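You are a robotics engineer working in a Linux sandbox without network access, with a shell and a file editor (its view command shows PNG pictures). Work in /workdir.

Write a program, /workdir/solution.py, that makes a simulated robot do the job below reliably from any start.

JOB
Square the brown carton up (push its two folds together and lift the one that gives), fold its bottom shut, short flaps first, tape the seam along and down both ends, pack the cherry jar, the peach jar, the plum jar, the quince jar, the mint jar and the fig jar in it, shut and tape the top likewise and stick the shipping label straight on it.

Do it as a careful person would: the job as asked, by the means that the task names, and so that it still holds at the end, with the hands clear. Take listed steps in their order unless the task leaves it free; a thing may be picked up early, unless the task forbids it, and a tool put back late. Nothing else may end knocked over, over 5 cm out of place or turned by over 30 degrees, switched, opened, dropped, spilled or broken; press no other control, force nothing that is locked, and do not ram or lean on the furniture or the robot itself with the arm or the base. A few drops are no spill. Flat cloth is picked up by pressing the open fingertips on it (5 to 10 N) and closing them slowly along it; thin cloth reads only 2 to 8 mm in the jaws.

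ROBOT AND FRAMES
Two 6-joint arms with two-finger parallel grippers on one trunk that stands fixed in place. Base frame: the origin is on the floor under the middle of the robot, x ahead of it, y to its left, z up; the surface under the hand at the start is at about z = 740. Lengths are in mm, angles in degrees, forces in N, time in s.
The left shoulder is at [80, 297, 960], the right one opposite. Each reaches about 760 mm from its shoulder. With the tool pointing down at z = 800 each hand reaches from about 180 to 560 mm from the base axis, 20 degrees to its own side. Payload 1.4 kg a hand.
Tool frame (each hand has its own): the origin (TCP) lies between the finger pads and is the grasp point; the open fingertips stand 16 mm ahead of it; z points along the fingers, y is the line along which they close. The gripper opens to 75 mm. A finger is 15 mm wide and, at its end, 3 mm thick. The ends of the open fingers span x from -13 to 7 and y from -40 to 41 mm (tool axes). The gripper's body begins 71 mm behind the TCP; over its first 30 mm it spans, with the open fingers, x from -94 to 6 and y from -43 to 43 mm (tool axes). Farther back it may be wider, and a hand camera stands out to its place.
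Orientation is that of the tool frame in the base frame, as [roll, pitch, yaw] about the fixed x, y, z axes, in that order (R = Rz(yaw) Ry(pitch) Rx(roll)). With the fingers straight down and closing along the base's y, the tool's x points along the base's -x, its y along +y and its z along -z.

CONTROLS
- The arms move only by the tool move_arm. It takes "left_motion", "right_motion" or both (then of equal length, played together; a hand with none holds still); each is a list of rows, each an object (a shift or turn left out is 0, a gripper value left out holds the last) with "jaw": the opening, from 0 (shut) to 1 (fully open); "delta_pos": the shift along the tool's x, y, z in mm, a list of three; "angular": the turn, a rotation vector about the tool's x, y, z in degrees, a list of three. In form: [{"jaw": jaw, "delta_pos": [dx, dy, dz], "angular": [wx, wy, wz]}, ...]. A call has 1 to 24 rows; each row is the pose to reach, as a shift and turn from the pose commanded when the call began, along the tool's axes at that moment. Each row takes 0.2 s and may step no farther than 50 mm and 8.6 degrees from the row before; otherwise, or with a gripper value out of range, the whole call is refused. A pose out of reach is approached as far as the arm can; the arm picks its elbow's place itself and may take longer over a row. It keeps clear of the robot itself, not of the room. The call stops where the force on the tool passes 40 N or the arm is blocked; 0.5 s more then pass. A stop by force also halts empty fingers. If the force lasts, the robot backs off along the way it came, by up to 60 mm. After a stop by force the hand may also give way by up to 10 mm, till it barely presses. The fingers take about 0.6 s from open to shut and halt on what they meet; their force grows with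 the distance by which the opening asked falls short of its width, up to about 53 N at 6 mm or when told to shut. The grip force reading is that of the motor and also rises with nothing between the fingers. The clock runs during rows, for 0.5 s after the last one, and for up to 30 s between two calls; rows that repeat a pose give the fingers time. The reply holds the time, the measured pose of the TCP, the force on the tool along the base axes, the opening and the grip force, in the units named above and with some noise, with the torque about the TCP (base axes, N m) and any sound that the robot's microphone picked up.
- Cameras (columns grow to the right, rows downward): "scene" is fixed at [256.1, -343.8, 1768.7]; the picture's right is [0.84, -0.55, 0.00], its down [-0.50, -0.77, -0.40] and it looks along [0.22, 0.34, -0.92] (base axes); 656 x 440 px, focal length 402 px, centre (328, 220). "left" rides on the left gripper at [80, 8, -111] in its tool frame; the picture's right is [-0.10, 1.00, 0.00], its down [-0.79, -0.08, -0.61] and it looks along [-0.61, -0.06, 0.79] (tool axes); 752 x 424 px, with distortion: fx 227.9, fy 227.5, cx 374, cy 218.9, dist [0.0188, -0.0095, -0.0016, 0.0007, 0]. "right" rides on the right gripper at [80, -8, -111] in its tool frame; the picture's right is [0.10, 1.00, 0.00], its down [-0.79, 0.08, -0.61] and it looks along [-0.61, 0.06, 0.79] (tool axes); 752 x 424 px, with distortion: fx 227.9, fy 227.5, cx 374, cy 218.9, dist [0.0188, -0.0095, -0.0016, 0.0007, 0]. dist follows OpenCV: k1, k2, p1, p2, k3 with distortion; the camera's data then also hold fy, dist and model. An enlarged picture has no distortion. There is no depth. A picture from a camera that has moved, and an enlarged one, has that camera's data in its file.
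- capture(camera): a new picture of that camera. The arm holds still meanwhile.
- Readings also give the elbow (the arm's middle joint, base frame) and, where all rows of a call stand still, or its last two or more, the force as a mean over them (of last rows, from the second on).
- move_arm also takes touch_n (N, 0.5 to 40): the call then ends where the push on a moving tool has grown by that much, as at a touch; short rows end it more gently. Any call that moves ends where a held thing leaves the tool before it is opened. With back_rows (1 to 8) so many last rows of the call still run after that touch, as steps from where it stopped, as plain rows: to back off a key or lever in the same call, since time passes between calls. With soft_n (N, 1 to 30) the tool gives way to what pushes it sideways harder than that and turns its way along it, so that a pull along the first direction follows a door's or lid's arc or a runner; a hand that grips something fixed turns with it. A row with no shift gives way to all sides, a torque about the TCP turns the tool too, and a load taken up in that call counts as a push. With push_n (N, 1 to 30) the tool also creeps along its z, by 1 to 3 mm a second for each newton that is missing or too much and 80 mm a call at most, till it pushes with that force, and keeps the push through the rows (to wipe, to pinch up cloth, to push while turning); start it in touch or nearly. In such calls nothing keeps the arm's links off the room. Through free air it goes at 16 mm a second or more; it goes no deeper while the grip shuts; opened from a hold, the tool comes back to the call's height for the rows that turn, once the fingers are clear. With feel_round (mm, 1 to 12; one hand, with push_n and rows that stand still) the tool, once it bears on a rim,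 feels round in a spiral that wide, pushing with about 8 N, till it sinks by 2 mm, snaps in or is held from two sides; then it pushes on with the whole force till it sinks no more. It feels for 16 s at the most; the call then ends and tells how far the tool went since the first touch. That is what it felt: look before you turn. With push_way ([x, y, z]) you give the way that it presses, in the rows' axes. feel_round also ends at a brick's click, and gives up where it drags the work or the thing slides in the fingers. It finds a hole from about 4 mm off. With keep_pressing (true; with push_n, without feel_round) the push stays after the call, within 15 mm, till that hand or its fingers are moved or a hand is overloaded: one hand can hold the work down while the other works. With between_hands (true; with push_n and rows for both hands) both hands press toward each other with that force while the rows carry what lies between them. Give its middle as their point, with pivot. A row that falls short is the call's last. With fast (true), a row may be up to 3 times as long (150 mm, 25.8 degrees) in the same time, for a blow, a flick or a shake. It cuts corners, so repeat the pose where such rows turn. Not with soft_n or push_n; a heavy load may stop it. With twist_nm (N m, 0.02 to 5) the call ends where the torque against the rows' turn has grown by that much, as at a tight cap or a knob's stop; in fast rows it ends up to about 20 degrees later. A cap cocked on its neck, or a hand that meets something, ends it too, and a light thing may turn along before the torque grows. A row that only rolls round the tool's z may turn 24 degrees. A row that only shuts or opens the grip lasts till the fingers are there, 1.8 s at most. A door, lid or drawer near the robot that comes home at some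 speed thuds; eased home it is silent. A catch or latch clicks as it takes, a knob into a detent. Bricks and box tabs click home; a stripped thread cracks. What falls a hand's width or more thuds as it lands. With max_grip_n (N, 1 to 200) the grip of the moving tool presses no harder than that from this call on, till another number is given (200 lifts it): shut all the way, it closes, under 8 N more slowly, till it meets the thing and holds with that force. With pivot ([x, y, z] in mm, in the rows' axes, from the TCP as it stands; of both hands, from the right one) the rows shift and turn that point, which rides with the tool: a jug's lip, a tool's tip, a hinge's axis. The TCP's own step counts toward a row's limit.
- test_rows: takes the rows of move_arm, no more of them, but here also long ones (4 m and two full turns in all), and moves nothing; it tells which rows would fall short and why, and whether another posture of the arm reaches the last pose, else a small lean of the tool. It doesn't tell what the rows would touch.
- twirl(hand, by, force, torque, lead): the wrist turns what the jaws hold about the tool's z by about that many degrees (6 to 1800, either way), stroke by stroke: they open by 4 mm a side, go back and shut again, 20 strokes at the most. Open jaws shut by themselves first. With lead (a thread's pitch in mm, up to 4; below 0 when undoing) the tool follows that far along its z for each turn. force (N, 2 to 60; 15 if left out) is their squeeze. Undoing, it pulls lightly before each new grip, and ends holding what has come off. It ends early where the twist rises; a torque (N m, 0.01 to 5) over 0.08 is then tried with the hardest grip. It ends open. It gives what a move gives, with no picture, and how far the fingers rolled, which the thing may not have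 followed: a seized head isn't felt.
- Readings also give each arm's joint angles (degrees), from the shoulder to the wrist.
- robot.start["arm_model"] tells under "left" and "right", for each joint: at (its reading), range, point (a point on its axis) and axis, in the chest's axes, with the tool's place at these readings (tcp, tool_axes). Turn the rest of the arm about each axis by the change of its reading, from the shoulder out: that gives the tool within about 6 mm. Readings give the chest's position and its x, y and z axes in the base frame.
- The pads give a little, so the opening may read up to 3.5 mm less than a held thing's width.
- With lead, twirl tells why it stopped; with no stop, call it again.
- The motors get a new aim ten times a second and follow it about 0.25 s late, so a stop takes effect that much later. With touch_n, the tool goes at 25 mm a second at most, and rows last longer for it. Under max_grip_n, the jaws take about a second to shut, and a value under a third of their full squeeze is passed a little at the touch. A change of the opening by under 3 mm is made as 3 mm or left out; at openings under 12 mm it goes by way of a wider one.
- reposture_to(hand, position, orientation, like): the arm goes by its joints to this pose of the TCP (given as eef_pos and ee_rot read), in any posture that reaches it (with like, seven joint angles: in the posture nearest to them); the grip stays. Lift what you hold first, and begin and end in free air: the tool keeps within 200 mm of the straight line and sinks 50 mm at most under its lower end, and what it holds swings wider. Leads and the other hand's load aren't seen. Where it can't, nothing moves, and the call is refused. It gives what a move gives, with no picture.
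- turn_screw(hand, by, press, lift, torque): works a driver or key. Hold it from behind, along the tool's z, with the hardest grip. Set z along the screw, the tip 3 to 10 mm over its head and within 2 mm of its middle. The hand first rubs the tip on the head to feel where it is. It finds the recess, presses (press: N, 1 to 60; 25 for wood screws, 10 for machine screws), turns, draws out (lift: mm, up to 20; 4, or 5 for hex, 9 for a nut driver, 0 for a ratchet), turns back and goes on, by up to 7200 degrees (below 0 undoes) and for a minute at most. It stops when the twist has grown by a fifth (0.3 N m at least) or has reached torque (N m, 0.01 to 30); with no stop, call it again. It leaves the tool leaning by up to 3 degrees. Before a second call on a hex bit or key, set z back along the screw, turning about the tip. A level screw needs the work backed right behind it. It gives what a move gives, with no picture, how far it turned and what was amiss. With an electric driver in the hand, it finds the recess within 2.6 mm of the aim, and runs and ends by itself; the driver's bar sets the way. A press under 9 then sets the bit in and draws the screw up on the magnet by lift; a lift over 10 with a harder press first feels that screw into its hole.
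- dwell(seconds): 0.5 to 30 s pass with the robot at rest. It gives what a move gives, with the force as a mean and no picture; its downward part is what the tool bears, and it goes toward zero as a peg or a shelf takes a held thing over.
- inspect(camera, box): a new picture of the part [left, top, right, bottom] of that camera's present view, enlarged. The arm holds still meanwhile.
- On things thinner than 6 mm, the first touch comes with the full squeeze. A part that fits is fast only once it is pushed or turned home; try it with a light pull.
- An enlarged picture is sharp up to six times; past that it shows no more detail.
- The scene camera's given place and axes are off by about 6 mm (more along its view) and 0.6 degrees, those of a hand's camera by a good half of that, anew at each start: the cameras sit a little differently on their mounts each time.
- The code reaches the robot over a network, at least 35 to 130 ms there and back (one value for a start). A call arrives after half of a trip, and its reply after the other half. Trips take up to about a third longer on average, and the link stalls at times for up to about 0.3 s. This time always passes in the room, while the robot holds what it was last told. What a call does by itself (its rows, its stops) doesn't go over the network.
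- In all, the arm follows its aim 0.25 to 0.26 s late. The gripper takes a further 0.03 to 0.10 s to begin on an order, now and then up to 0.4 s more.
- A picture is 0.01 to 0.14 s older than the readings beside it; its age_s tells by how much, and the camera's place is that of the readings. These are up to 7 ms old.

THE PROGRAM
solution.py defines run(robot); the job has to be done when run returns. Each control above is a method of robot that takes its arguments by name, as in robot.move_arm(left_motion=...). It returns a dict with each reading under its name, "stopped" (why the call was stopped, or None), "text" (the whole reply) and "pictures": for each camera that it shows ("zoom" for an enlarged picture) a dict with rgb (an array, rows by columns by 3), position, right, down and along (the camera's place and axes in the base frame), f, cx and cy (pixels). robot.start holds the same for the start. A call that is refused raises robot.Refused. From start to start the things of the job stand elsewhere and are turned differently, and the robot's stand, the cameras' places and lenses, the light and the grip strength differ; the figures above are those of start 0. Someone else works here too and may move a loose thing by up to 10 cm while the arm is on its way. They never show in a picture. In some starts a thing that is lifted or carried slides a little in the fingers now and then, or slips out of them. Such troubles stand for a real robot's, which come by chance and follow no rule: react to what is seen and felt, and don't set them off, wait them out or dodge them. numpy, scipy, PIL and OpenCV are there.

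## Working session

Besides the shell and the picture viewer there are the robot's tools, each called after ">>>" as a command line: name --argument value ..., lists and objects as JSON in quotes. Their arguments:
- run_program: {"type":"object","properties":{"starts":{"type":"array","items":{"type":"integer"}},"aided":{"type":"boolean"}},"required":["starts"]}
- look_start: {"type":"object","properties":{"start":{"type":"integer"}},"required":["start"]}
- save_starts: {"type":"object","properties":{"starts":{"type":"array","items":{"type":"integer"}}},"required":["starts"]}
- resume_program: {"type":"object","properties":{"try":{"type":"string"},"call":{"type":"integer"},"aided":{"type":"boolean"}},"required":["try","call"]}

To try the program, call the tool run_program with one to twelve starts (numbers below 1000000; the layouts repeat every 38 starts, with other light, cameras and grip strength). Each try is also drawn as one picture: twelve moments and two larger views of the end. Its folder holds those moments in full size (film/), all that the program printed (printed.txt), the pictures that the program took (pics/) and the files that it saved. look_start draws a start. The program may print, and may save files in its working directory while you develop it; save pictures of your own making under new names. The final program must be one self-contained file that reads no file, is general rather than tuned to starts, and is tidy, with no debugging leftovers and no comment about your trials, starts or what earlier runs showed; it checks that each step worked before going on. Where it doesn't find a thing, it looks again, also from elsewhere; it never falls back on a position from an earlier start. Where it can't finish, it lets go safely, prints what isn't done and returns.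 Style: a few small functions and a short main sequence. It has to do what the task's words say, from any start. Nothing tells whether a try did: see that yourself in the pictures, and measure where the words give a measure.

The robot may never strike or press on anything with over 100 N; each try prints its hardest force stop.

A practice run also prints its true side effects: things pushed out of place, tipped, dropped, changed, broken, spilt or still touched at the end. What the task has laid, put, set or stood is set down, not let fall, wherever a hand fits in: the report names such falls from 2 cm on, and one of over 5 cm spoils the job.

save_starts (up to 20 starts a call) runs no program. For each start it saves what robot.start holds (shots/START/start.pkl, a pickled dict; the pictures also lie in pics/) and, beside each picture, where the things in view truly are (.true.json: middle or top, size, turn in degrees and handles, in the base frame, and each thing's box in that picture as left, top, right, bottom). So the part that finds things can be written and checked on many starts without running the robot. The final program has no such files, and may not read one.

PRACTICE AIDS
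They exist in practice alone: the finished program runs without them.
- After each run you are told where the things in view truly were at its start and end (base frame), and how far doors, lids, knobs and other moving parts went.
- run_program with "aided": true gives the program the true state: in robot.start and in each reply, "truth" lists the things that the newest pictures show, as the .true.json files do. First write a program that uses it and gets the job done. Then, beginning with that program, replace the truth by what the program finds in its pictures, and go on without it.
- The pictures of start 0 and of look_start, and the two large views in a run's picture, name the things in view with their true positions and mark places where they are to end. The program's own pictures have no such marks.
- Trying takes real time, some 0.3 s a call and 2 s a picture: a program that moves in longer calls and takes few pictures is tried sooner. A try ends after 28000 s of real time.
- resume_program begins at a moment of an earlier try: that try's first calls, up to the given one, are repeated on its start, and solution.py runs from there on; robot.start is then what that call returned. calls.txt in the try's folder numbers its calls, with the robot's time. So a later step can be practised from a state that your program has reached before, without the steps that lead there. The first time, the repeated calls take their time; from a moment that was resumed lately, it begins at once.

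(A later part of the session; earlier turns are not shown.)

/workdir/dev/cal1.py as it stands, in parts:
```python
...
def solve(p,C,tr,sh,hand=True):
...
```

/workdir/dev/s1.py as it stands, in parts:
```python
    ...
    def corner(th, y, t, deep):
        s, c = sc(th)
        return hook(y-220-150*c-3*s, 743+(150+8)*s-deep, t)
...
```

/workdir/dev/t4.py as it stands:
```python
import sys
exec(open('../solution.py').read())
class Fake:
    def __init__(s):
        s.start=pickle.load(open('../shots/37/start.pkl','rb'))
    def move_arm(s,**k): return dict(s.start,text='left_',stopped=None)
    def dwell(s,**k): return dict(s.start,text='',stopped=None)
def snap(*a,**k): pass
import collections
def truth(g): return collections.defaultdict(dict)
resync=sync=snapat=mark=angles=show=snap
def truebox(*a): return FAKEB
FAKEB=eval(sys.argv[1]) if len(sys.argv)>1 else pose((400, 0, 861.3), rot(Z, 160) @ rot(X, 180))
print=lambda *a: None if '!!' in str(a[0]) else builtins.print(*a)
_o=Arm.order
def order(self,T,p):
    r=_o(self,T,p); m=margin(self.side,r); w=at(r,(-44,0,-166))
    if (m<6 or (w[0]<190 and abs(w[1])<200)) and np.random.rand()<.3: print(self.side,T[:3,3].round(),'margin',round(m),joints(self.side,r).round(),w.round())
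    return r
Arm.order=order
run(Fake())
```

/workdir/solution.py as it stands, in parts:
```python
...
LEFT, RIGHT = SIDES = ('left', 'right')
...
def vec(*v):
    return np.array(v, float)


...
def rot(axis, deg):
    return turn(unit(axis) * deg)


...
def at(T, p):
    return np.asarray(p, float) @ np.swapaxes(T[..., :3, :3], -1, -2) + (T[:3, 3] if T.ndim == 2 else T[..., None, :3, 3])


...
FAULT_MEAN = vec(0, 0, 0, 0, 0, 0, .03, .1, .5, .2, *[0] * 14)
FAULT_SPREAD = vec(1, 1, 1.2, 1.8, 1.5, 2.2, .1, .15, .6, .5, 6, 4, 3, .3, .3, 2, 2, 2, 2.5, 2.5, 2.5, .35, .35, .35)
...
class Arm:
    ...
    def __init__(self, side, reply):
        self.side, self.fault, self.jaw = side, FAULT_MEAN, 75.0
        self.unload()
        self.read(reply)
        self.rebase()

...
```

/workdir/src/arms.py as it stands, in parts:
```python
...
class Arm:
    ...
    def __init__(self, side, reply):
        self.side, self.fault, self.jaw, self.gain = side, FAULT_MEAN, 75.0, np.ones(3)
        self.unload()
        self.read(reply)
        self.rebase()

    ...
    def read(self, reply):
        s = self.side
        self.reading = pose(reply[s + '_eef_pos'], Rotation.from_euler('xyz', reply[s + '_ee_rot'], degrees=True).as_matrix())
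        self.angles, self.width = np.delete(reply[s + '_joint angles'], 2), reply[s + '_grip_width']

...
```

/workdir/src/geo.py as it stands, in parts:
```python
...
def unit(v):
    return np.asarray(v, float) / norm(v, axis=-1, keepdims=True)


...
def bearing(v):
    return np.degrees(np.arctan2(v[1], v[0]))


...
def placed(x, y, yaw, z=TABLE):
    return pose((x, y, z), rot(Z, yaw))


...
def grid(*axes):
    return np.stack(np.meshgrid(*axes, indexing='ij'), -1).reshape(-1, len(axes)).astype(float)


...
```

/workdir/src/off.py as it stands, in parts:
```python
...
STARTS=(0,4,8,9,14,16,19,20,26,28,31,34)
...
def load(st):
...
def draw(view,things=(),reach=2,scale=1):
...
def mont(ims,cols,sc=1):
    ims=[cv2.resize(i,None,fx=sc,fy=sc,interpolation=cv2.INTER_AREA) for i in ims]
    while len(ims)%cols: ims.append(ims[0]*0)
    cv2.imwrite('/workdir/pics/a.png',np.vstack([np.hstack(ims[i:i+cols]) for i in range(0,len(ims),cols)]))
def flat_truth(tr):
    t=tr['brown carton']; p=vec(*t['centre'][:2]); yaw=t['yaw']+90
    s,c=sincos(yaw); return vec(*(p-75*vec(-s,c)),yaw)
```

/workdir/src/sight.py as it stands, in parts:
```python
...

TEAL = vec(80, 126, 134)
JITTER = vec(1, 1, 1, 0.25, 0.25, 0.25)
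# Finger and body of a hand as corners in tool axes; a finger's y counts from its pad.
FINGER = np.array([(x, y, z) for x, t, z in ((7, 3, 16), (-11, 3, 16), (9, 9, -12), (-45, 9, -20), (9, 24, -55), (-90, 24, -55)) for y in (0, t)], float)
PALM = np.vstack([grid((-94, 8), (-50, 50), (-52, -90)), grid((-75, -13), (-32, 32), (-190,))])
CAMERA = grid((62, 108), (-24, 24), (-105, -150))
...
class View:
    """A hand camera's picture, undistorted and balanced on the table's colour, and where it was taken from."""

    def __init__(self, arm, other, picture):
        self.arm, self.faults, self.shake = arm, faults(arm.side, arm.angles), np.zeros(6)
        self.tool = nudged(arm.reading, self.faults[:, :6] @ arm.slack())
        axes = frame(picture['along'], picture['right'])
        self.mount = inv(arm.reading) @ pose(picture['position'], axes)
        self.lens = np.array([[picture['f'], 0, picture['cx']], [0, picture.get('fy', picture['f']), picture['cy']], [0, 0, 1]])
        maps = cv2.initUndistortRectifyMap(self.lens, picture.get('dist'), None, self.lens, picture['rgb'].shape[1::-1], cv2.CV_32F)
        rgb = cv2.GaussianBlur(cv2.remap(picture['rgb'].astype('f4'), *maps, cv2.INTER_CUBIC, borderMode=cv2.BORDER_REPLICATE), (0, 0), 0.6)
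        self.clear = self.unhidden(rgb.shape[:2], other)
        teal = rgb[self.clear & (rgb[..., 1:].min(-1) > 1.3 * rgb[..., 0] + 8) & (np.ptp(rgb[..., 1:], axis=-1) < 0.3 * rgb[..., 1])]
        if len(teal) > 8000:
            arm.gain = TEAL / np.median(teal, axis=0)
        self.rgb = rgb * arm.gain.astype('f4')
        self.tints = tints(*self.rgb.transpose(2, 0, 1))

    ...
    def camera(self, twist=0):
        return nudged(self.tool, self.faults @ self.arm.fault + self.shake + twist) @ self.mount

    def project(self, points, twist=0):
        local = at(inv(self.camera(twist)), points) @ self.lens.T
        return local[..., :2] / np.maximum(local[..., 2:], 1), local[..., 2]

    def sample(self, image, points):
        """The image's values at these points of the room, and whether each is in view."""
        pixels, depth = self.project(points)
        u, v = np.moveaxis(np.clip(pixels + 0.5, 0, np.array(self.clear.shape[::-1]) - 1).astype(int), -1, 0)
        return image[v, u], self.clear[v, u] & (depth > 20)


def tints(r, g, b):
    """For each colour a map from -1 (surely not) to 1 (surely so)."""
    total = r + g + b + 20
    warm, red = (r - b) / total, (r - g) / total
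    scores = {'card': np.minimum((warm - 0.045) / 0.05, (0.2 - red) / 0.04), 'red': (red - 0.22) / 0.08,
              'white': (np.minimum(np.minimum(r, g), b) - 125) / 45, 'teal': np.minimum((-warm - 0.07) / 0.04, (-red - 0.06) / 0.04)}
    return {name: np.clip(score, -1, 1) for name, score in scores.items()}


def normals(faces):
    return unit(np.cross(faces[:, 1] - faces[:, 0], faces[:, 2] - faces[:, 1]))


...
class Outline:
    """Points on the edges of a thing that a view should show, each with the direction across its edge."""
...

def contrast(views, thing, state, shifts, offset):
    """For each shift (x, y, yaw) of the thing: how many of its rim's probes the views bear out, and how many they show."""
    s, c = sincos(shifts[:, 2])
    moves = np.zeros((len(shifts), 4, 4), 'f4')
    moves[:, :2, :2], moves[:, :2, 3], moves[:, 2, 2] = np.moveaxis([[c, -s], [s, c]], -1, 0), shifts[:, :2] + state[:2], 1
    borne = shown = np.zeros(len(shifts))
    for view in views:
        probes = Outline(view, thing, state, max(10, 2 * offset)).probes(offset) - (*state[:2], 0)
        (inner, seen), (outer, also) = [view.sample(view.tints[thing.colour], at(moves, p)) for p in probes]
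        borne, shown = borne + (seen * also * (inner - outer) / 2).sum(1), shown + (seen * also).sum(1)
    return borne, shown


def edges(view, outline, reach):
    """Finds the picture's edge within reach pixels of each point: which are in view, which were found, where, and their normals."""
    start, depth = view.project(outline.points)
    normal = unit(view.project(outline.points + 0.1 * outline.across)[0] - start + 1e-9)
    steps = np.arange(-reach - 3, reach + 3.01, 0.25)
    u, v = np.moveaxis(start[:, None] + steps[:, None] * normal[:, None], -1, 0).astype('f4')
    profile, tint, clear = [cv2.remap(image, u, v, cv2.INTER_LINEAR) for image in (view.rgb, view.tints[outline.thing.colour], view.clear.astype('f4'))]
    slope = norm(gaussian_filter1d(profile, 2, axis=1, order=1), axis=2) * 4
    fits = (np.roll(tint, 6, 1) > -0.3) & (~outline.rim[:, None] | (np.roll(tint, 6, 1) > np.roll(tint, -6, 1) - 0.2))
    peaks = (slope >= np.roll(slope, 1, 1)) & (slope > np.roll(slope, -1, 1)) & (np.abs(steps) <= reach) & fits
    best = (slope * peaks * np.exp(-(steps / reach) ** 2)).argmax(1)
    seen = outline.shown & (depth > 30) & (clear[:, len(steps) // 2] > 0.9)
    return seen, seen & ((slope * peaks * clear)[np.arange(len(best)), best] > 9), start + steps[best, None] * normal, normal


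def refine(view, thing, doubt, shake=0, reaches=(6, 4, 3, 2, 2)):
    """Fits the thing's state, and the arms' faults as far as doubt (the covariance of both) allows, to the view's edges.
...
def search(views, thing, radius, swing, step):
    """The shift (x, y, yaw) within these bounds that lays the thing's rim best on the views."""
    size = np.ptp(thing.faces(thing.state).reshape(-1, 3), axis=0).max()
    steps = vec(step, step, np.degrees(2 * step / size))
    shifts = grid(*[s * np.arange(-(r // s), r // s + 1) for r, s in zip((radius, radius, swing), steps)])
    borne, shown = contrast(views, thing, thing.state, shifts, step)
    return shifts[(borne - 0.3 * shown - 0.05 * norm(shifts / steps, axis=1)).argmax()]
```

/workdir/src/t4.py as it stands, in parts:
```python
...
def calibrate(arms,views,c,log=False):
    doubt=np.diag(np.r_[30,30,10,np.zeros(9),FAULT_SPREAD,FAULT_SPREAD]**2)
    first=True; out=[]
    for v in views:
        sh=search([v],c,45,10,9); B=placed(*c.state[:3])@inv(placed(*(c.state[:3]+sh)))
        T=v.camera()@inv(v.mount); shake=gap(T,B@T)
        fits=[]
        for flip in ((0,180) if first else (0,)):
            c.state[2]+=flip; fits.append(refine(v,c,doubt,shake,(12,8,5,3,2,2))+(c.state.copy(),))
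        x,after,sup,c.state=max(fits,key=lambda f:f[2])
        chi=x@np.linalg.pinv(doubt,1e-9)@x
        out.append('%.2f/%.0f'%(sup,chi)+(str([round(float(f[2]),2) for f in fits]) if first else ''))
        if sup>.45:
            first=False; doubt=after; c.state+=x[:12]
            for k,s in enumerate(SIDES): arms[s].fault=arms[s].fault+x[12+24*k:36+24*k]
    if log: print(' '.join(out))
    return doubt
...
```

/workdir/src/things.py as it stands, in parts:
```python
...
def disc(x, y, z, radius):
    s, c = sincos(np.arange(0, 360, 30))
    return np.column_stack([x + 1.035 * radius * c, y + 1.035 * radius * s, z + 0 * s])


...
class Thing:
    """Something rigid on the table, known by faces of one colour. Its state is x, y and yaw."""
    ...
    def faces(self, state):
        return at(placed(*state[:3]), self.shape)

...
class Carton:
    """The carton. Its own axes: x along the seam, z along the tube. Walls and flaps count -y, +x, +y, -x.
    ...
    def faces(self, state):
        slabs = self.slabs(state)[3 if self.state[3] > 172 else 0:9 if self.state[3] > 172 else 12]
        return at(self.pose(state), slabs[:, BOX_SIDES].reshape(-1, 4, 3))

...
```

View /workdir/pics/a.png

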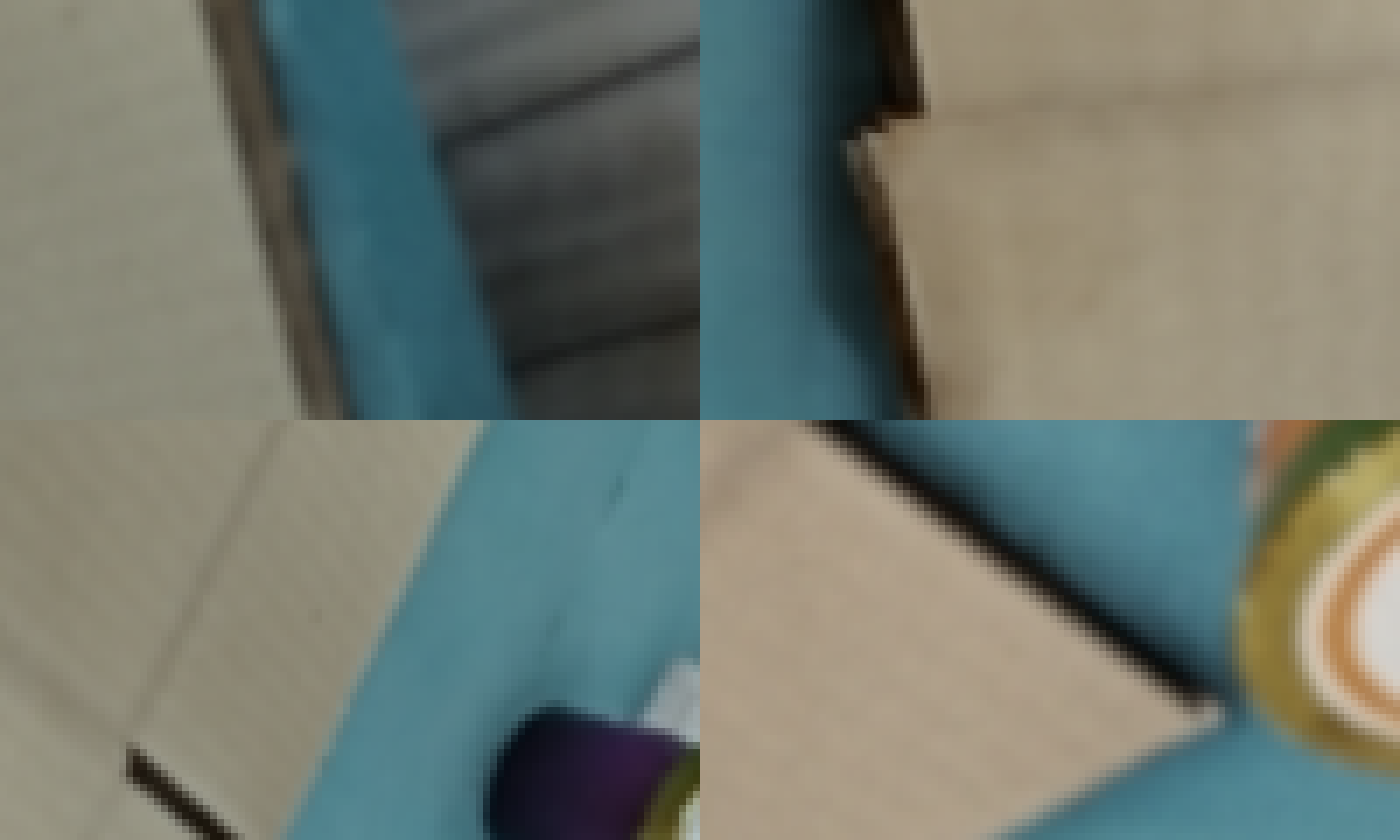

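```bash
cd /workdir/src; cat > t5.py <<'E'
__name__='x'; exec(open('t4.py').read())
for st in STARTS:
    arms,views,tr=load(st); c=Carton((*flat_truth(tr),178,*[0]*8))
    calibrate(arms,views,c)
    V=pickle.load(open(f'/workdir/runs/058_start{st}/views.pkl','rb'))
    P=at(placed(*c.state[:3]),grid(np.arange(-100,100,10),np.arange(-170,170,10),[12]))
    Q=grid(np.arange(340,560,10),np.arange(-600,560,10),[740]); Q=Q[abs(Q[:,1])>260]
    Lb=at(placed(*tr['shipping label']['centre'][:2],tr['shipping label']['yaw']),grid(np.arange(-34,35,4),np.arange(-52,53,4),[75]))
    for side,ks in ((LEFT,range(2,12)),(RIGHT,range(12,22))):
        line=f'{st:2d} {side[0]}'
        for name,pts in (('card',P),('teal',Q),('label',Lb)):
            out=[]
            for k in ks:
                raw=cv2.imdecode(V[k]['pic']['rgb'],1).astype(float)
                rgb,ok=views[k].sample(raw,pts)
                if ok.sum()>100:
                    m=np.median(rgb[ok],0) if name!='label' else np.percentile(rgb[ok],75,axis=0); out.append([m.mean(),100*(m[0]-m[2])/(m.sum()+20),100*(m[0]-m[1])/(m.sum()+20)])
            out=np.array(out)
            if len(out): line+=' | %s L%3d-%3d w%3d %3d r%3d %3d'%(name,*np.round(np.c_[out.min(0),out.max(0)].ravel()))
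        print(line)
E
python3 t5.py
```

```text
 0 l | card L124-146 w 15  16 r  6   7 | teal L 60-115 w-10  20 r-12  11 | label L197-238 w  0   0 r  0   1
 0 r | card L116-145 w 14  15 r  6   7 | teal L 79-129 w-14   8 r-13  -2 | label L211-249 w  0   0 r  0   0
 4 l | card L138-160 w 13  13 r  6   6 | teal L 90-149 w-12   4 r-11   6 | label L220-254 w -1   0 r  0   1
 4 r | card L140-154 w 12  15 r  5   7 | teal L110-134 w-14  -4 r-11  -5 | label L243-255 w -1   0 r  0   0
 8 l | card L117-136 w 17  18 r  7   8 | teal L 53-106 w -8  35 r-12  19 | label L197-231 w  0   0 r  0   0
 8 r | card L109-134 w 15  17 r  6   7 | teal L 76-105 w-15   1 r-13  -6 | label L211-229 w  0   0 r  0   0
 9 l | card L138-160 w 11  12 r  5   5 | teal L 63-152 w-14  14 r-13  10 | label L218-245 w  0   0 r  0   0
 9 r | card L 96-120 w  9  11 r  4   5 | teal L 72-106 w-15  -9 r-12  -7 | label L152-186 w -1  -1 r  0   0
14 l | card L139-158 w 12  13 r  6   6 | teal L 76-123 w-12  23 r-12  17 | label L212-247 w  0   1 r  0   1
14 r | card L148-173 w 13  15 r  6   8 | teal L110-145 w-12   0 r-11  -3 | label L243-252 w  1   2 r  0   2
16 l | card L167-197 w  5   6 r  2   2 | teal L109-170 w-16   0 r-12   4 | label L 46-246 w-15  -2 r -6  -1
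16 r | card L180-218 w  7   9 r  3   4 | teal L145-193 w-12  -9 r-11  -8 | label L255-255 w  0   0 r  0   0
19 l | card L118-141 w 19  20 r  9  10 | teal L 55-119 w -7  34 r-11  18 | label L187-234 w  2   2 r  2   2
19 r | card L122-144 w 16  18 r  7   8 | teal L 72-108 w -8   6 r-11  -2 | label L211-226 w -1   0 r  0   0
20 l | card L130-148 w 10  12 r  4   5 | teal L 40-111 w-15  14 r-13   8 | label L221-232 w -2  -1 r -1   0
20 r | card L132-158 w  9  11 r  4   5 | teal L101-130 w-16 -11 r-12  -9 | label L229-233 w -2  -2 r  0   0
26 l | card L134-170 w 13  15 r  6   7 | teal L 33-114 w-12  30 r-12  26 | label L241-255 w  0   0 r  0   1
26 r | card L130-146 w 11  12 r  5   6 | teal L 72-117 w-17  -1 r-14  -2 | label L215-238 w -2  -1 r -1   0
28 l | card L111-143 w 15  17 r  7   8 | teal L 68-114 w-13  25 r-12  15 | label L217-235 w -1   0 r  0   1
28 r | card L 97-122 w 17  19 r  9  10 | teal L 70- 93 w-13  -4 r-11  -4 | label L171-204 w  1   1 r  2   2
31 l | card L125-160 w 12  15 r  5   7 | teal L 65-119 w-14  27 r-13  13 | label L206-235 w -2   0 r  0   0
31 r | card L119-149 w 14  16 r  7   8 | teal L107-132 w-14  -8 r-12  -8 | label L235-253 w -1   0 r  0   1
34 l | card L140-172 w 12  13 r  5   6 | teal L 87-148 w-10  23 r-11  14 | label L208-232 w  0   0 r  0   0
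34 r | card L125-146 w 10  11 r  4   5 | teal L113-131 w-14  -6 r-11  -6 | label L220-223 w -2  -2 r -1  -1
```

```bash
cd /workdir/src; python3 - <<'E'
s=open('sight.py').read()
a=s.index("        teal = rgb["); b=s.index("        self.tints =")
s=s[:a]+"        self.rgb = rgb * np.float32(105 / rgb.mean())\n"+s[b:]
s=s.replace("TEAL = vec(80, 126, 134)\n","").replace("undistorted and balanced on the table's colour, and","undistorted and evenly bright, and")
s=s.replace("np.minimum((warm - 0.045) / 0.05, (0.2 - red) / 0.04)","np.minimum((warm - 0.03) / 0.04, (0.2 - red) / 0.04)").replace("(red - 0.22) / 0.08","(red - 0.2) / 0.08")
s=s.replace("np.minimum((-warm - 0.07) / 0.04, (-red - 0.06) / 0.04)","np.minimum((-warm - 0.04) / 0.03, (-red - 0.045) / 0.025)")
s=s.replace("grid((-94, 8), (-50, 50), (-52, -90))","grid((-94, 7), (-44, 44), (-62, -90))")
a=s.index("    slope = norm("); b=s.index("    best = (slope")
s=s[:a]+"""    if reach > 4:
        slope = -60 * gaussian_filter1d(tint, reach, axis=1, order=1) * reach * outline.rim[:, None]
    else:
        slope = 4 * norm(gaussian_filter1d(profile, 2, axis=1, order=1), axis=2) * (np.roll(tint, 10, 1) > -0.5)
    peaks = (slope >= np.roll(slope, 1, 1)) & (slope > np.roll(slope, -1, 1)) & (np.abs(steps) <= reach)
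"""+s[b:]
open('sight.py','w').write(s)
s=open('arms.py').read()
s=s.replace("self.side, self.fault, self.jaw, self.gain = side, FAULT_MEAN, 75.0, np.ones(3)","self.side, self.fault, self.jaw = side, FAULT_MEAN, 75.0")
open('arms.py','w').write(s)
E
sed -i 's/(12,8,5,3,2,2)/(14,10,6,4,3,2,2)/' t4.py; python3 t4.py
```

```text
0.78/3[0.78, 0.53] 0.83/4 0.83/2 0.82/4 0.77/12 0.80/8 0.79/7 0.77/1 0.82/5 0.84/2 0.96/1 0.66/2 0.89/2 0.86/3 0.86/2 0.83/1 0.89/4 0.87/1 0.91/5 0.78/5 0.95/5 0.87/0
0 [468.    2.6  -9.6] [472.    1.1 -10. ] 2.8
0.87/2[0.87, 0.43] 0.87/2 0.87/8 0.85/2 0.79/12 0.81/1 0.84/0 0.77/8 0.87/1 0.87/2 0.89/1 0.86/2 0.79/2 0.83/7 0.75/4 0.80/3 0.73/8 0.79/5 0.79/5 0.84/3 0.79/4 0.88/2
4 [474.4 -12.1  35.3] [479.  -16.4  35. ] 2.7
0.82/1[0.82, 0.6] 0.86/2 0.82/2 0.74/1 0.68/4 0.79/1 0.78/5 0.80/1 0.87/12 0.80/0 0.50/1 0.71/1 0.83/6 0.81/12 0.77/4 0.75/3 0.85/3 0.89/3 0.89/5 0.90/1 0.00/0 0.81/1
8 [337.8 -38.4 -24.1] [339.3 -38.  -25. ] 2.7
0.86/1[0.86, 0.56] 0.89/14 0.75/10 0.90/3 0.80/3 0.90/3 0.88/7 0.81/3 0.89/2 0.86/1 0.82/3 0.88/1 0.91/4 0.90/7 0.86/2 0.87/2 0.85/2 0.82/0 0.89/2 0.86/1 0.95/2 0.77/1
9 [512.4  41.8   3.3] [511.9  40.1   3. ] 2.5
0.86/1[0.86, 0.49] 0.87/2 0.86/6 0.78/8 0.67/4 0.72/2 0.80/0 0.84/4 0.80/3 0.89/1 0.72/1 0.72/3 0.83/2 0.77/1 0.81/4 0.77/2 0.87/3 0.90/3 0.85/5 0.92/2 0.75/3 0.77/1
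14 [338.9 -18.4  11.3] [346.3 -20.6  11. ] 2.5
0.84/1[0.84, 0.56] 0.90/4 0.80/3 0.84/5 0.79/21 0.82/2 0.68/2 0.74/2 0.73/2 0.76/1 0.84/1 0.78/2 0.87/3 0.83/6 0.70/4 0.77/1 0.86/3 0.89/2 0.91/3 0.79/4 0.80/5 0.81/1
16 [439.3 -57.2  -5.5] [452.2 -53.6  -6. ] 2.5
0.91/2[0.91, 0.43] 0.89/3 0.88/7 0.85/2 0.76/2 0.81/2 0.87/1 0.89/5 0.89/2 0.82/1 0.28/0 0.80/4 0.86/3 0.86/6 0.53/16 0.82/3 0.84/7 0.78/2 0.92/1 0.84/1 0.80/2 0.76/2
19 [358.9 -51.7  33.7] [367.9 -54.2  34. ] 2.8
0.90/5[0.9, 0.54] 0.91/2 0.79/3 0.82/1 0.76/8 0.75/3 0.86/1 0.77/2 0.81/3 0.94/2 0.57/1 0.69/2 0.91/6 0.76/6 0.72/2 0.76/5 0.91/3 0.87/2 0.82/4 0.85/1 0.53/4 0.82/3
20 [324.2  13.2  -1.9] [330.7  16.   -1. ] 1.8
0.80/6[0.8, 0.59] 0.93/10 0.83/17 0.83/8 0.76/5 0.79/2 0.78/9 0.73/22 0.76/8 0.78/3 0.86/3 0.86/3 0.90/4 0.88/4 0.85/2 0.84/1 0.87/0 0.85/2 0.92/7 0.86/2 0.95/1 0.89/2
26 [483.7 131.1  85. ] [478.6 129.2  84. ] 2.8
0.89/3[0.89, 0.62] 0.81/3 0.77/7 0.74/4 0.51/6 0.83/4 0.86/3 0.77/8 0.79/3 0.80/2 0.83/2 0.74/3 0.83/8 0.76/8 0.72/1 0.78/8 0.88/1 0.80/3 0.80/4 0.76/2 0.75/4 0.86/2
28 [395.   36.6 -29.1] [403.8  39.8 -28. ] 2.8
0.58/23[0.39, 0.58] 0.53/22 0.54/18 0.37/24 0.47/4 0.40/68 0.53/24 0.54/33 0.43/7 0.49/14 0.07/2 0.19/53 0.62/22 0.61/11 0.62/5 0.60/22 0.61/11 0.51/7 0.57/12 0.60/28 0.52/10 0.59/26
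31 [518.1   0.3 188. ] [520.  -27.9  10. ] 2.7
0.91/5[0.91, 0.58] 0.84/4 0.78/7 0.79/5 0.73/2 0.83/7 0.81/9 0.75/7 0.76/1 0.83/1 0.78/0 0.75/2 0.89/5 0.85/9 0.86/1 0.80/2 0.88/5 0.88/2 0.91/3 0.81/3 0.90/7 0.86/1
34 [475.3 -44.3 -16.9] [476.1 -42.7 -17. ] 2.6
```

```bash
cd /workdir/src; cat > t6.py <<'E'
__name__='x'; exec(open('t4.py').read())
arms,views,tr=load(31); c=Carton((420,30,0,178,*[0]*8)); c.state[:3]+=search(views[:1],c,200,90,14); print(c.state[:3])
ims=[draw(views[0],[c],2,2)[:500,300:1200]]
doubt=np.diag(np.r_[30,30,10,np.zeros(9),FAULT_SPREAD,FAULT_SPREAD]**2)
x,after,sup=refine(views[0],c,doubt,0,(14,10,6,4,3,2,2)); print(x[:3],sup); c.state+=x[:12]; arms[LEFT].fault+=x[12:36]
ims.append(draw(views[0],[c],2,2)[:500,300:1200]); mont(ims,2)
E
python3 t6.py
```

```text
[448.   58.   17.4]
[ 59.6 -26.2  -8.5] 0.43478260869565216
```

View /workdir/pics/a.png

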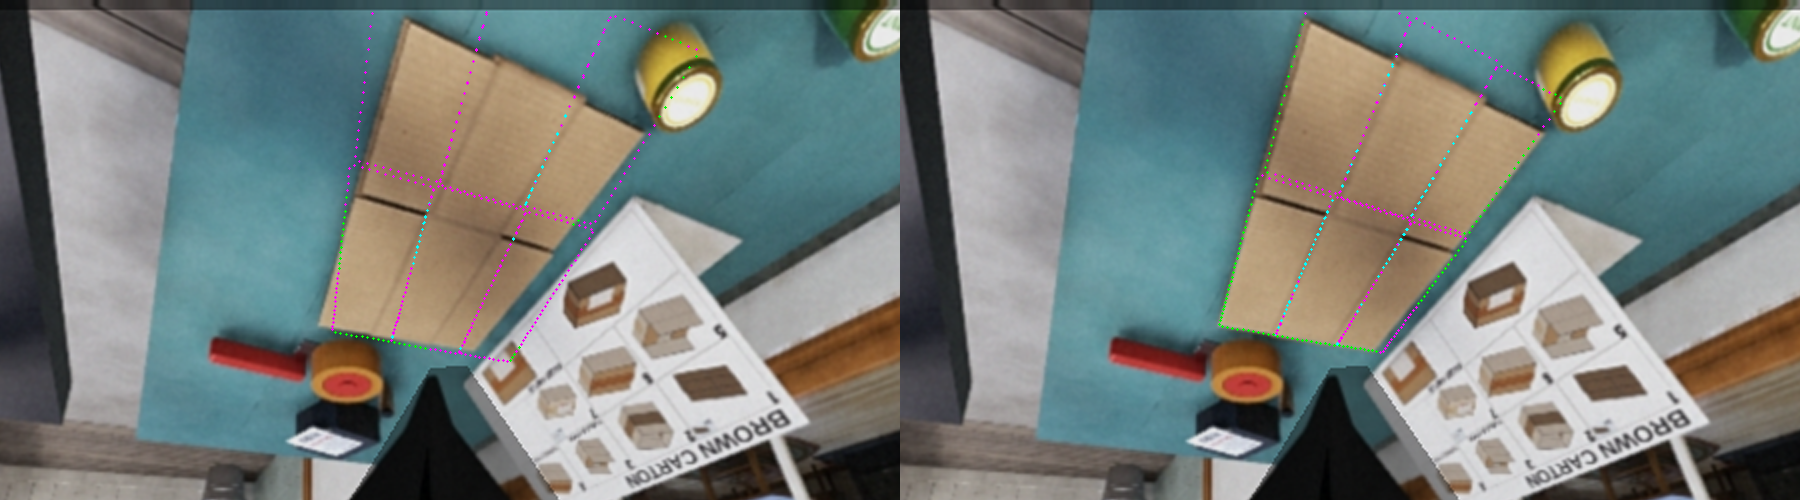

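```bash
cd /workdir/src; python3 - <<'E'
s=open('sight.py').read()
s=s.replace("""        probes = Outline(view, thing, state, max(10, 2 * offset)).probes(offset) - (*state[:2], 0)
""","""        outline = Outline(view, thing, state, max(10, 2.5 * offsets[0]))
        probes = np.hstack([outline.probes(offset) for offset in offsets]) - (*state[:2], 0)
""").replace("def contrast(views, thing, state, shifts, offset):","def contrast(views, thing, state, shifts, offsets):")
s=s.replace("contrast(views, thing, thing.state, shifts, step)","contrast(views, thing, thing.state, shifts, (step, 2.5 * step))").replace("borne - 0.3 * shown","borne - 0.15 * shown")
open('sight.py','w').write(s)
E
cat > t7.py <<'E'
__name__='x'; exec(open('t4.py').read())
def jar(p=(0,0)): return Thing('white',[disc(0,0,LID,LIDR)],(*p,0),8)
LIDR=19.7
def label(st): return Thing('white',[[(-57,-38,75),(57,-38,75),(57,38,75),(-57,38,75)]],st)
def one(v,t,sd):
    d=np.zeros((51,51)); d[:3,:3]=np.diag(vec(*sd)**2)
    x,after,sup=refine(v,t,d,0,(4,3,2,2)); return t.state+x[:3],sup,np.sqrt(after.diagonal()[:3])
if __name__=='x':
  E={LEFT:[],RIGHT:[]}
  for st in STARTS:
    arms,views,tr=load(st); c=Carton((420,30,0,178,*[0]*8))
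    c.state[:3]+=search(views[:1],c,200,90,14); calibrate(arms,views[:9]+views[12:19],c)
    B=placed(*c.state[:3])@inv(placed(*flat_truth(tr))); line=f'{st:2d}'
    rows=[]
    for n,t in tr.items():
        if 'jar' in n or 'shipping' in n:
            p=at(B,t['centre'])[:2]
            for k,v in enumerate(views):
                th=jar(p) if 'jar' in n else label((*p,t['yaw']+90+bearing(B[:3,0])))
                d=norm(v.camera()[:3,3]-(*p,800))
                if d>430 or v.camera()[2,3]-800<.5*d: continue
                s,sup,sd=one(v,th,(8,8,0 if 'jar' in n else 5))
                if sup>.6: rows.append((k,'jar' in n,*p,*(s[:2]-p),d))
    R=np.array(rows)
    # best rigid fit, as the truth of the carton is rounded
    A=np.zeros((2*len(R),3)); A[0::2,0]=1; A[1::2,1]=1; A[0::2,2]=-(R[:,3]-c.state[1])/100; A[1::2,2]=(R[:,2]-c.state[0])/100
    w=np.linalg.lstsq(A[:,2:],R[:,4:6].ravel(),rcond=None)[0]; e=R[:,4:6]-(A[:,2:]@w).reshape(-1,2)
    print(st,len(R),'yaw',w*.573,'rms',np.sqrt((e**2).sum(1).mean()).round(1),'max',norm(e,axis=1).max().round(1),'jars L',e[(R[:,1]==1)&((R[:,0]<12)&(R[:,0]!=1))].mean(0),'label',e[R[:,1]==0].mean(0),'mount',arms[LEFT].fault[18:21],arms[RIGHT].fault[18:21])
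E
python3 t7.py 2>&1 | grep -v -i warn | grep -v "ret ="
```

```text
  print(st,len(R),'yaw',w*.573,'rms',np.sqrt((e**2).sum(1).mean()).round(1),'max',norm(e,axis=1).max().round(1),'jars L',e[(R[:,1]==1)&((R[:,0]<12)&(R[:,0]!=1))].mean(0),'label',e[R[:,1]==0].mean(0),'mount',arms[LEFT].fault[18:21],arms[RIGHT].fault[18:21])
0 18 yaw [-0.1] rms 3.9 max 7.4 jars L [ 0.9 -1.2] label [2.  4.8] mount [-0.7  0.5  7.1] [-0.5  1.4  1.7]
4 16 yaw [0.1] rms 3.2 max 8.3 jars L [0.2 0.4] label [0.4 8.3] mount [ 0.3 -1.6  4.2] [ 5.1 -1.7 -1. ]
8 24 yaw [-0.3] rms 3.0 max 7.0 jars L [-0.6 -0.5] label [-6.3  3.1] mount [ 1.  -2.7  0.4] [ 1.4  2.  -0.4]
9 17 yaw [-0.1] rms 3.0 max 6.1 jars L [ 0.2 -0.8] label [-0.8 -1.5] mount [1.3 1.4 6.5] [ 7.   0.9 -3.5]
14 21 yaw [0.2] rms 3.2 max 7.8 jars L [-0.9 -0.6] label [-4.9  6.1] mount [-3.9  0.1  3.9] [-0.7  3.8  1.7]
16 20 yaw [0.] rms 2.7 max 5.2 jars L [0.1 0.1] label [nan nan] mount [-5.1 -1.6  4.4] [-3.   4.6  0.9]
19 23 yaw [0.2] rms 2.9 max 5.7 jars L [-0.7  0.7] label [-4.9 -0.8] mount [ 0.4 -2.4  1.1] [ 2.  -0.4 -1.5]
20 25 yaw [0.3] rms 3.0 max 6.9 jars L [0.7 0.1] label [1.1 1.9] mount [ 1.5 -2.7  1.4] [ 4.6 -0.2 -1.9]
26 13 yaw [-0.] rms 3.5 max 5.5 jars L [-1.  -0.5] label [-1.8 -1.3] mount [-3.4 -2.5  3.9] [ 2.5 -1.1 -1.1]
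28 11 yaw [0.1] rms 3.8 max 5.9 jars L [ 0.4 -1.6] label [1.9 5.5] mount [ 2.1 -0.3  2.8] [ 2.4  2.7 -1. ]
Traceback (most recent call last):
  File "/workdir/src/t7.py", line 26, in <module>
    A=np.zeros((2*len(R),3)); A[0::2,0]=1; A[1::2,1]=1; A[0::2,2]=-(R[:,3]-c.state[1])/100; A[1::2,2]=(R[:,2]-c.state[0])/100
                                                                    ~^^^^^
IndexError: too many indices for array: array is 1-dimensional, but 2 were indexed
```

```bash
cd /workdir/src; cat > t8.py <<'E'
__name__='y'; exec(open('t7.py').read().replace("__name__='x'; ",""))
from scipy.optimize import least_squares
def batch(st,log=True):
    global FLAP,LIDR,WALL_IN,FLAP_IN
    arms,views,tr=load(st); c=Carton((*flat_truth(tr),178,*[0]*8)); calibrate(arms,views,c)
    B=placed(*c.state[:3])@inv(placed(*flat_truth(tr))); t=tr['shipping label']
    things=[c]+[jar(at(B,t['centre'])[:2]) for n,t in tr.items() if 'jar' in n]+[label((*at(B,t['centre'])[:2],t['yaw']+90+bearing(B[:3,0])))]
    base=[t.state.copy() for t in things]; nv=len(views)
    # x: views 6 each | things 3 each | lens 3 each | dims
    N=6*nv+3*len(things)+6+6; x=np.zeros(N); sd=np.r_[np.tile([6,6,6,1.5,1.5,1.5],nv),[.01,.01,.01],np.tile([5,5,.01],6),[8,8,2],[.03,.01,.03]*2,[2,2,2,2,2,2]]
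    def geom(x):
        global FLAP,WALL_IN,FLAP_IN
        d=x[-6:]; FLAP=75.3+d[0]; WALL_IN=1+d[1]; FLAP_IN=[2+d[2],2.8+d[3]]; out=[]
        for k,t in enumerate(things):
            s=base[k].copy(); s[:3]+=x[6*nv+3*k:6*nv+3*k+3]; t.state=s
            if 0<k<7: t.shape=disc(0,0,LID+d[5],19.7+d[4])[None]
            out.append(t.faces(s))
        return out
    def proj(j,P,x):
        v=views[j]; l=x[-12:-6].reshape(2,3)[SIDES.index(v.arm.side)]; v.shake=x[6*j:6*j+6]
        u=(v.project(P)[0]-v.lens[:2,2])/228; r2=(u**2).sum(1,keepdims=True)
        return u*228*(1+l[0]+l[2]*r2*.1)*(1,1+l[1])+v.lens[:2,2]
    for reach in (4,3,2):
        F=geom(x); M=[]
        for j,v in enumerate(views):
            v.shake=x[6*j:6*j+6]
            for k,t in enumerate(things):
                o=Outline(v,t,t.state,7)
                if not o.shown.any() or (k and v.camera()[2,3]-800<.4*norm(v.camera()[:3,3]-(*t.state[:2],800))): continue
                seen,f,tg,nm=edges(v,o,reach); f&=o.rim
                if f.sum()>.5*seen.sum()>2: M.append((j,k,o,f,tg[f],nm[f]))
        def res(x,F,only=None): return np.concatenate([((tg-proj(j,o.at(F[k])[f],x))*nm).sum(1) if only in(None,j) else np.zeros(f.sum()) for j,k,o,f,tg,nm in M])
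        r=res(x,F); J=np.zeros((len(r),N)); idx=np.concatenate([[j]*f.sum() for j,k,o,f,tg,nm in M])
        for a in range(6):
            y=x.copy(); y[a:6*nv:6]+=.01; J[np.arange(len(r)),6*idx+a]=(r-res(y,F))/.01
        for a in range(6*nv,N):
            y=x.copy(); h=sd[a]*.01; y[a]+=h; J[:,a]=(r-res(y,geom(y)))/h
        dx=0*x
        for _ in range(5):
            w=4/(1+((r-J@dx)/.5)**2); H=(J.T*w)@J+np.diag(sd**-2.); dx=np.linalg.solve(H,(J.T*w)@r-x/sd**2)
        x=x+dx
    e=r-J@dx; print(st,'lens%',x[-12:-6]*100,'dims',x[-6:],'mad',np.median(abs(e)).round(2),'rms',np.sqrt(np.mean(e**2)).round(2),flush=True)
    geom(0*x)
    return arms,views,x,inv(H)
if len(sys.argv)>1:
  for st in sys.argv[1:]: batch(int(st))
E
(python3 t8.py 0 4 8 9 14 16 > /tmp/a.txt 2>&1 &  python3 t8.py 19 20 26 28 31 34 > /tmp/b.txt 2>&1; wait); cat /tmp/a.txt /tmp/b.txt
```

```text
0 lens% [-0.6  0.   3.8  0.3 -0.5  0.8] dims [-0.7 -2.1  0.8 -5.2 -0.7 -0.3] mad 0.29 rms 0.83
4 lens% [ 0.9 -0.6 -0.4 -0.6 -0.5  0.7] dims [-0.5 -1.5  1.  -0.  -0.5 -0.4] mad 0.2 rms 0.63
8 lens% [ 0.3  0.2  0.1  0.4 -0.4  1.2] dims [-0.1 -0.7  0.2  0.1 -1.3 -1. ] mad 0.31 rms 0.84
9 lens% [-0.3  0.1  0.9  0.8 -0.1  2.1] dims [-0.9  0.5  3.2  0.  -0.8  0.1] mad 0.19 rms 0.58
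14 lens% [-0.7  0.3  2.2 -0.3  0.2 -2.3] dims [-0.5  0.   0.5 -0.1 -0.5  1.2] mad 0.3 rms 0.78
16 lens% [ 0.9  0.1 -2.   0.8 -0.2 -2.7] dims [ 0.1 -1.9  0.4 -0.2 -0.5 -0.1] mad 0.3 rms 0.8
19 lens% [ 0.8 -0.6 -1.5 -0.3  0.2 -3.8] dims [ 0.3 -0.7 -0.2 -0.5 -0.6 -0.6] mad 0.23 rms 0.65
20 lens% [ 0.5 -0.1 -1.2  0.7 -0.1  0.6] dims [ 0.1 -2.   0.1  0.  -1.1  2.7] mad 0.26 rms 0.68
26 lens% [-0.4 -0.2 -0.6 -0.8 -0.2 -0.7] dims [-0.5 -0.7 -0.2  0.9 -1.  -0.5] mad 0.18 rms 0.62
28 lens% [ 1.1  0.2  0.9  0.6  0.6 -0.2] dims [-0.2 -1.4 -0.2  0.7 -1.3 -1.1] mad 0.22 rms 0.68
31 lens% [-0.   0.   3.1 -0.5 -0.3  0.6] dims [-0.1 -2.4 -3.5 -1.  -0.8 -0.3] mad 0.22 rms 0.65
34 lens% [ 1.3 -1.1  0.4 -0.7  0.4  3.1] dims [ 1.2 -2.   0.7  0.1 -0.7  0.4] mad 0.33 rms 0.8
```

```bash
cd /workdir/src; python3 - <<'E'
s=open('t8.py').read()
s=s.replace("[.03,.01,.03]*2,[2,2,2,2,2,2]]","[.01,.0001,.0001]*2,[.001]*6]")
s=s.replace("    geom(0*x)\n","""    rows=[]; i=0
    for j,k,o,f,tg,nm in M:
        n=f.sum(); P=o.points[f]; eye=o.eye
        if k==0:
            L=at(inv(placed(*c.state[:3])),P); fc=F[0][o.face[f]]; ed=(np.roll(F[0],-1,1)-F[0])[o.face[f],o.corner[f]]; out=unit(np.cross(ed,normals(fc)))
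            near=(out*unit(eye-P)).sum(1); sc=(proj(j,P+out,x)-proj(j,P,x)); sc=(sc*nm).sum(1)
            rows+=list(np.c_[L,(out@rot(Z,c.state[2]))[:,:2],near,e[i:i+n],sc])
        i+=n
    np.save(f'/tmp/res{st}.npy',np.array(rows))
    geom(0*x)
""")
open('t8.py','w').write(s)
E
(python3 t8.py 0 4 8 9 14 16 > /tmp/a.txt 2>&1 &  python3 t8.py 19 20 26 28 31 34 > /tmp/b.txt 2>&1; wait); cut -c1-45 /tmp/a.txt /tmp/b.txt
cat > /tmp/r.py <<'E'
import numpy as np,glob
R=np.vstack([np.load(f) for f in glob.glob('/tmp/res*.npy')]); x,y,z,ox,oy,near,e,sc=R.T
G={'long tip':(abs(ox)>.9)&(abs(x)>100)&(y<35),'short tip':(abs(ox)>.9)&(abs(x)>100)&(y>35),'back wall end':(y<-150)&(abs(x)<46),'long flap end':(y<-150)&(abs(x)>47),'left wall end':(y>150)&(abs(x)<42),'short flap end':(y>150)&(abs(x)>43),'slot long':(abs(y-35)<9)&(oy>.9)&(abs(x)>47),'slot short':(abs(y-35)<9)&(oy<-.9)&(abs(x)>47)}
for n,g in G.items():
    line='%-15s'%n
    for a,b in((-1,-.5),(-.5,-.2),(-.2,.1),(.1,.4),(.4,.7),(.7,1)):
        m=g&(near>a)&(near<=b)
        line+=' | %5d %5.2fpx %5.1fmm iq%4.2f'%(m.sum(),np.median(e[m]),np.median(e[m]/sc[m]),np.subtract(*np.percentile(e[m],[75,25]))) if m.sum()>10 else ' |'+' '*29
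    print(line)
E
python3 /tmp/r.py
```

```text
0 lens% [-0.   0.  -0.   0.9 -0.  -0. ] dims 
4 lens% [ 0.5  0.  -0.  -0.5 -0.  -0. ] dims 
8 lens% [-0.1 -0.   0.   0.4 -0.  -0. ] dims 
9 lens% [-0.6 -0.   0.  -0.2 -0.  -0. ] dims 
14 lens% [-1.2  0.  -0.  -0.3  0.  -0. ] dims
16 lens% [-0.1  0.  -0.   0.3 -0.  -0. ] dims
19 lens% [-0.  -0.  -0.   0.2 -0.  -0. ] dims
20 lens% [ 0.3  0.  -0.   0.2 -0.  -0. ] dims
26 lens% [-0.8  0.  -0.  -0.8 -0.  -0. ] dims
28 lens% [-0.5  0.  -0.   0.6 -0.  -0. ] dims
31 lens% [-1.5 -0.  -0.  -0.3 -0.  -0. ] dims
34 lens% [ 0.1 -0.   0.  -0.1 -0.  -0. ] dimsTraceback (most recent call last):
  File "/tmp/r.py", line 2, in <module>
    R=np.vstack([np.load(f) for f in glob.glob('/tmp/res*.npy')]); x,y,z,ox,oy,near,e,sc=R.T
    return _nx.concatenate(arrs, 0, dtype=dtype, casting=casting)
           ~~~~~~~~~~~~~~~^^^^^^^^^^^^^^^^^^^^^^^^^^^^^^^^^^^^^^^
ValueError: all the input array dimensions except for the concatenation axis must match exactly, but along dimension 1, the array at index 0 has size 8 and the array at index 7 has size 0
```

```bash
cd /workdir/src; sed -i "s/np.load(f) for f/np.load(f).reshape(-1,8) for f/" /tmp/r.py; ls -la /tmp/res*.npy | awk '{print $5,$9}' | tr '\n' ' '; python3 /tmp/r.py
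```

```text
11712 /tmp/res0.npy 2112 /tmp/res14.npy 36224 /tmp/res16.npy 39872 /tmp/res19.npy 6208 /tmp/res20.npy 54464 /tmp/res26.npy 128 /tmp/res28.npy 39680 /tmp/res31.npy 6016 /tmp/res34.npy 15040 /tmp/res4.npy 42112 /tmp/res8.npy 128 /tmp/res9.npy long tip        |   372  0.01px   0.0mm iq0.24 |   252 -0.03px  -0.0mm iq0.22 |    67  0.06px   0.1mm iq0.25 |   130  0.04px   0.1mm iq0.35 |   139  0.05px   0.1mm iq0.22 |    44  0.01px   0.0mm iq0.20
short tip       |   291  0.00px   0.0mm iq0.20 |   190  0.04px   0.1mm iq0.32 |    88  0.08px   0.1mm iq0.54 |   110 -0.06px  -0.1mm iq0.73 |   108 -0.02px  -0.0mm iq0.18 |    21 -0.03px  -0.1mm iq0.06
back wall end   |    81 -0.01px  -0.1mm iq0.23 |    17  0.11px   0.3mm iq0.22 |    26  1.85px   2.7mm iq1.17 |    19  0.80px   0.5mm iq0.77 |                              |                             
long flap end   |   187 -0.03px  -0.1mm iq0.39 |    49  0.04px   0.0mm iq0.39 |    46 -0.11px  -0.1mm iq0.18 |    52 -0.15px  -0.2mm iq1.16 |    26  0.01px   0.0mm iq0.25 |                             
left wall end   |    83 -0.01px  -0.0mm iq0.29 |    47  0.29px   0.5mm iq0.35 |    24  0.60px   0.7mm iq0.16 |    33  1.45px   1.9mm iq0.63 |    24  1.13px   1.9mm iq0.54 |                             
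short flap end  |   230  0.02px   0.1mm iq0.26 |   114  0.03px   0.0mm iq0.54 |    68 -0.16px  -0.3mm iq0.33 |    87 -0.14px  -0.2mm iq0.60 |    58 -0.08px  -0.1mm iq0.23 |    16  0.12px   0.2mm iq0.20
slot long       |   148 -0.06px  -0.1mm iq0.52 |    39 -0.44px  -1.0mm iq0.39 |    44 -0.11px  -0.2mm iq0.26 |    65 -0.22px  -0.4mm iq0.40 |    98 -0.21px  -0.4mm iq0.31 |    33 -0.13px  -0.4mm iq0.20
slot short      |    70 -0.34px  -0.8mm iq0.43 |    84 -0.15px  -0.4mm iq0.25 |    65 -0.20px  -0.3mm iq0.18 |    20 -0.02px  -0.0mm iq0.06 |    59 -0.06px  -0.1mm iq0.29 |    89  0.11px   0.3mm iq2.00
```

```bash
cd /workdir/src; sed -i 's/if f.sum()>.5\*seen.sum()>2/if f.sum()>.5*(seen\&o.rim).sum()>2/' t8.py; export OMP_NUM_THREADS=1 OPENBLAS_NUM_THREADS=1; (python3 t8.py 0 4 8 9 14 16 > /tmp/a.txt 2>&1 &  python3 t8.py 19 20 26 28 31 34 > /tmp/b.txt 2>&1; wait); cut -c1-42,75- /tmp/a.txt /tmp/b.txt; python3 /tmp/r.py
```

```text
0 lens% [-1.2 -0.   0.   0.3  0.  -0. ] di 0.22 rms 0.68
4 lens% [ 0.3  0.  -0.  -0.2 -0.   0. ] di 0.2 rms 0.57
8 lens% [-1.1 -0.   0.   0.1 -0.  -0. ] di 0.25 rms 0.75
9 lens% [ 0.1  0.  -0.   0.1  0.   0. ] di 0.2 rms 0.51
14 lens% [-0.4 -0.  -0.  -0.1  0.  -0. ] dd 0.22 rms 0.6
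16 lens% [-0.1 -0.  -0.   0.1  0.  -0. ] dd 0.23 rms 0.59
19 lens% [-0.  -0.   0.  -0.4  0.   0. ] dd 0.21 rms 0.57
20 lens% [-0.4 -0.  -0.   0.3 -0.  -0. ] dd 0.21 rms 0.63
26 lens% [-1.   0.   0.  -0.6  0.   0. ] dd 0.21 rms 0.68
28 lens% [-1.4 -0.  -0.   0.1  0.   0. ] dd 0.2 rms 0.66
31 lens% [-0. -0.  0.  0. -0. -0.] dims [  rms 0.59
34 lens% [-0.  -0.   0.   0.2  0.   0. ] dd 0.21 rms 0.58
long tip        |  4235  0.00px   0.0mm iq0.21 |  2469 -0.00px  -0.0mm iq0.20 |  1899 -0.00px  -0.0mm iq0.22 |  1305  0.02px   0.0mm iq0.30 |   999  0.03px   0.0mm iq0.25 |   129  0.03px   0.0mm iq0.21
short tip       |  2999  0.02px   0.0mm iq0.21 |  1702  0.10px   0.1mm iq0.32 |  1364  0.04px   0.0mm iq0.36 |   944 -0.01px  -0.0mm iq0.40 |   764 -0.02px  -0.0mm iq0.38 |    67 -0.02px  -0.1mm iq0.17
back wall end   |  1196  0.11px   0.3mm iq0.29 |   245  0.31px   0.4mm iq0.61 |   165  0.60px   0.9mm iq1.48 |   209  0.73px   0.8mm iq1.17 |   116  0.38px   0.4mm iq1.10 |                             
long flap end   |  2437 -0.11px  -0.4mm iq0.38 |   756 -0.10px  -0.2mm iq0.58 |   641 -0.08px  -0.1mm iq0.40 |   582 -0.18px  -0.2mm iq0.62 |   324 -0.21px  -0.3mm iq0.70 |    20 -0.09px  -0.2mm iq0.27
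left wall end   |   934  0.12px   0.4mm iq0.33 |   260  0.55px   1.0mm iq0.81 |   218  1.11px   1.5mm iq0.57 |   365  1.33px   1.8mm iq0.74 |   140  1.33px   1.5mm iq0.68 |                             
short flap end  |  2264  0.01px   0.1mm iq0.27 |   857 -0.01px  -0.0mm iq0.41 |   707 -0.04px  -0.1mm iq0.35 |   909 -0.09px  -0.1mm iq0.41 |   502 -0.08px  -0.1mm iq0.36 |    50  0.02px   0.0mm iq0.21
slot long       |  1245 -0.22px  -0.5mm iq0.43 |   610 -0.27px  -0.4mm iq0.31 |   401 -0.27px  -0.4mm iq0.32 |   678 -0.23px  -0.3mm iq0.36 |  1025 -0.20px  -0.4mm iq0.28 |   554 -0.20px  -0.4mm iq0.36
slot short      |  1137 -0.18px  -0.4mm iq0.35 |   741 -0.11px  -0.2mm iq0.34 |   463 -0.12px  -0.1mm iq0.28 |   512 -0.11px  -0.1mm iq0.26 |   694 -0.08px  -0.2mm iq0.31 |   615 -0.15px  -0.2mm iq0.41
```

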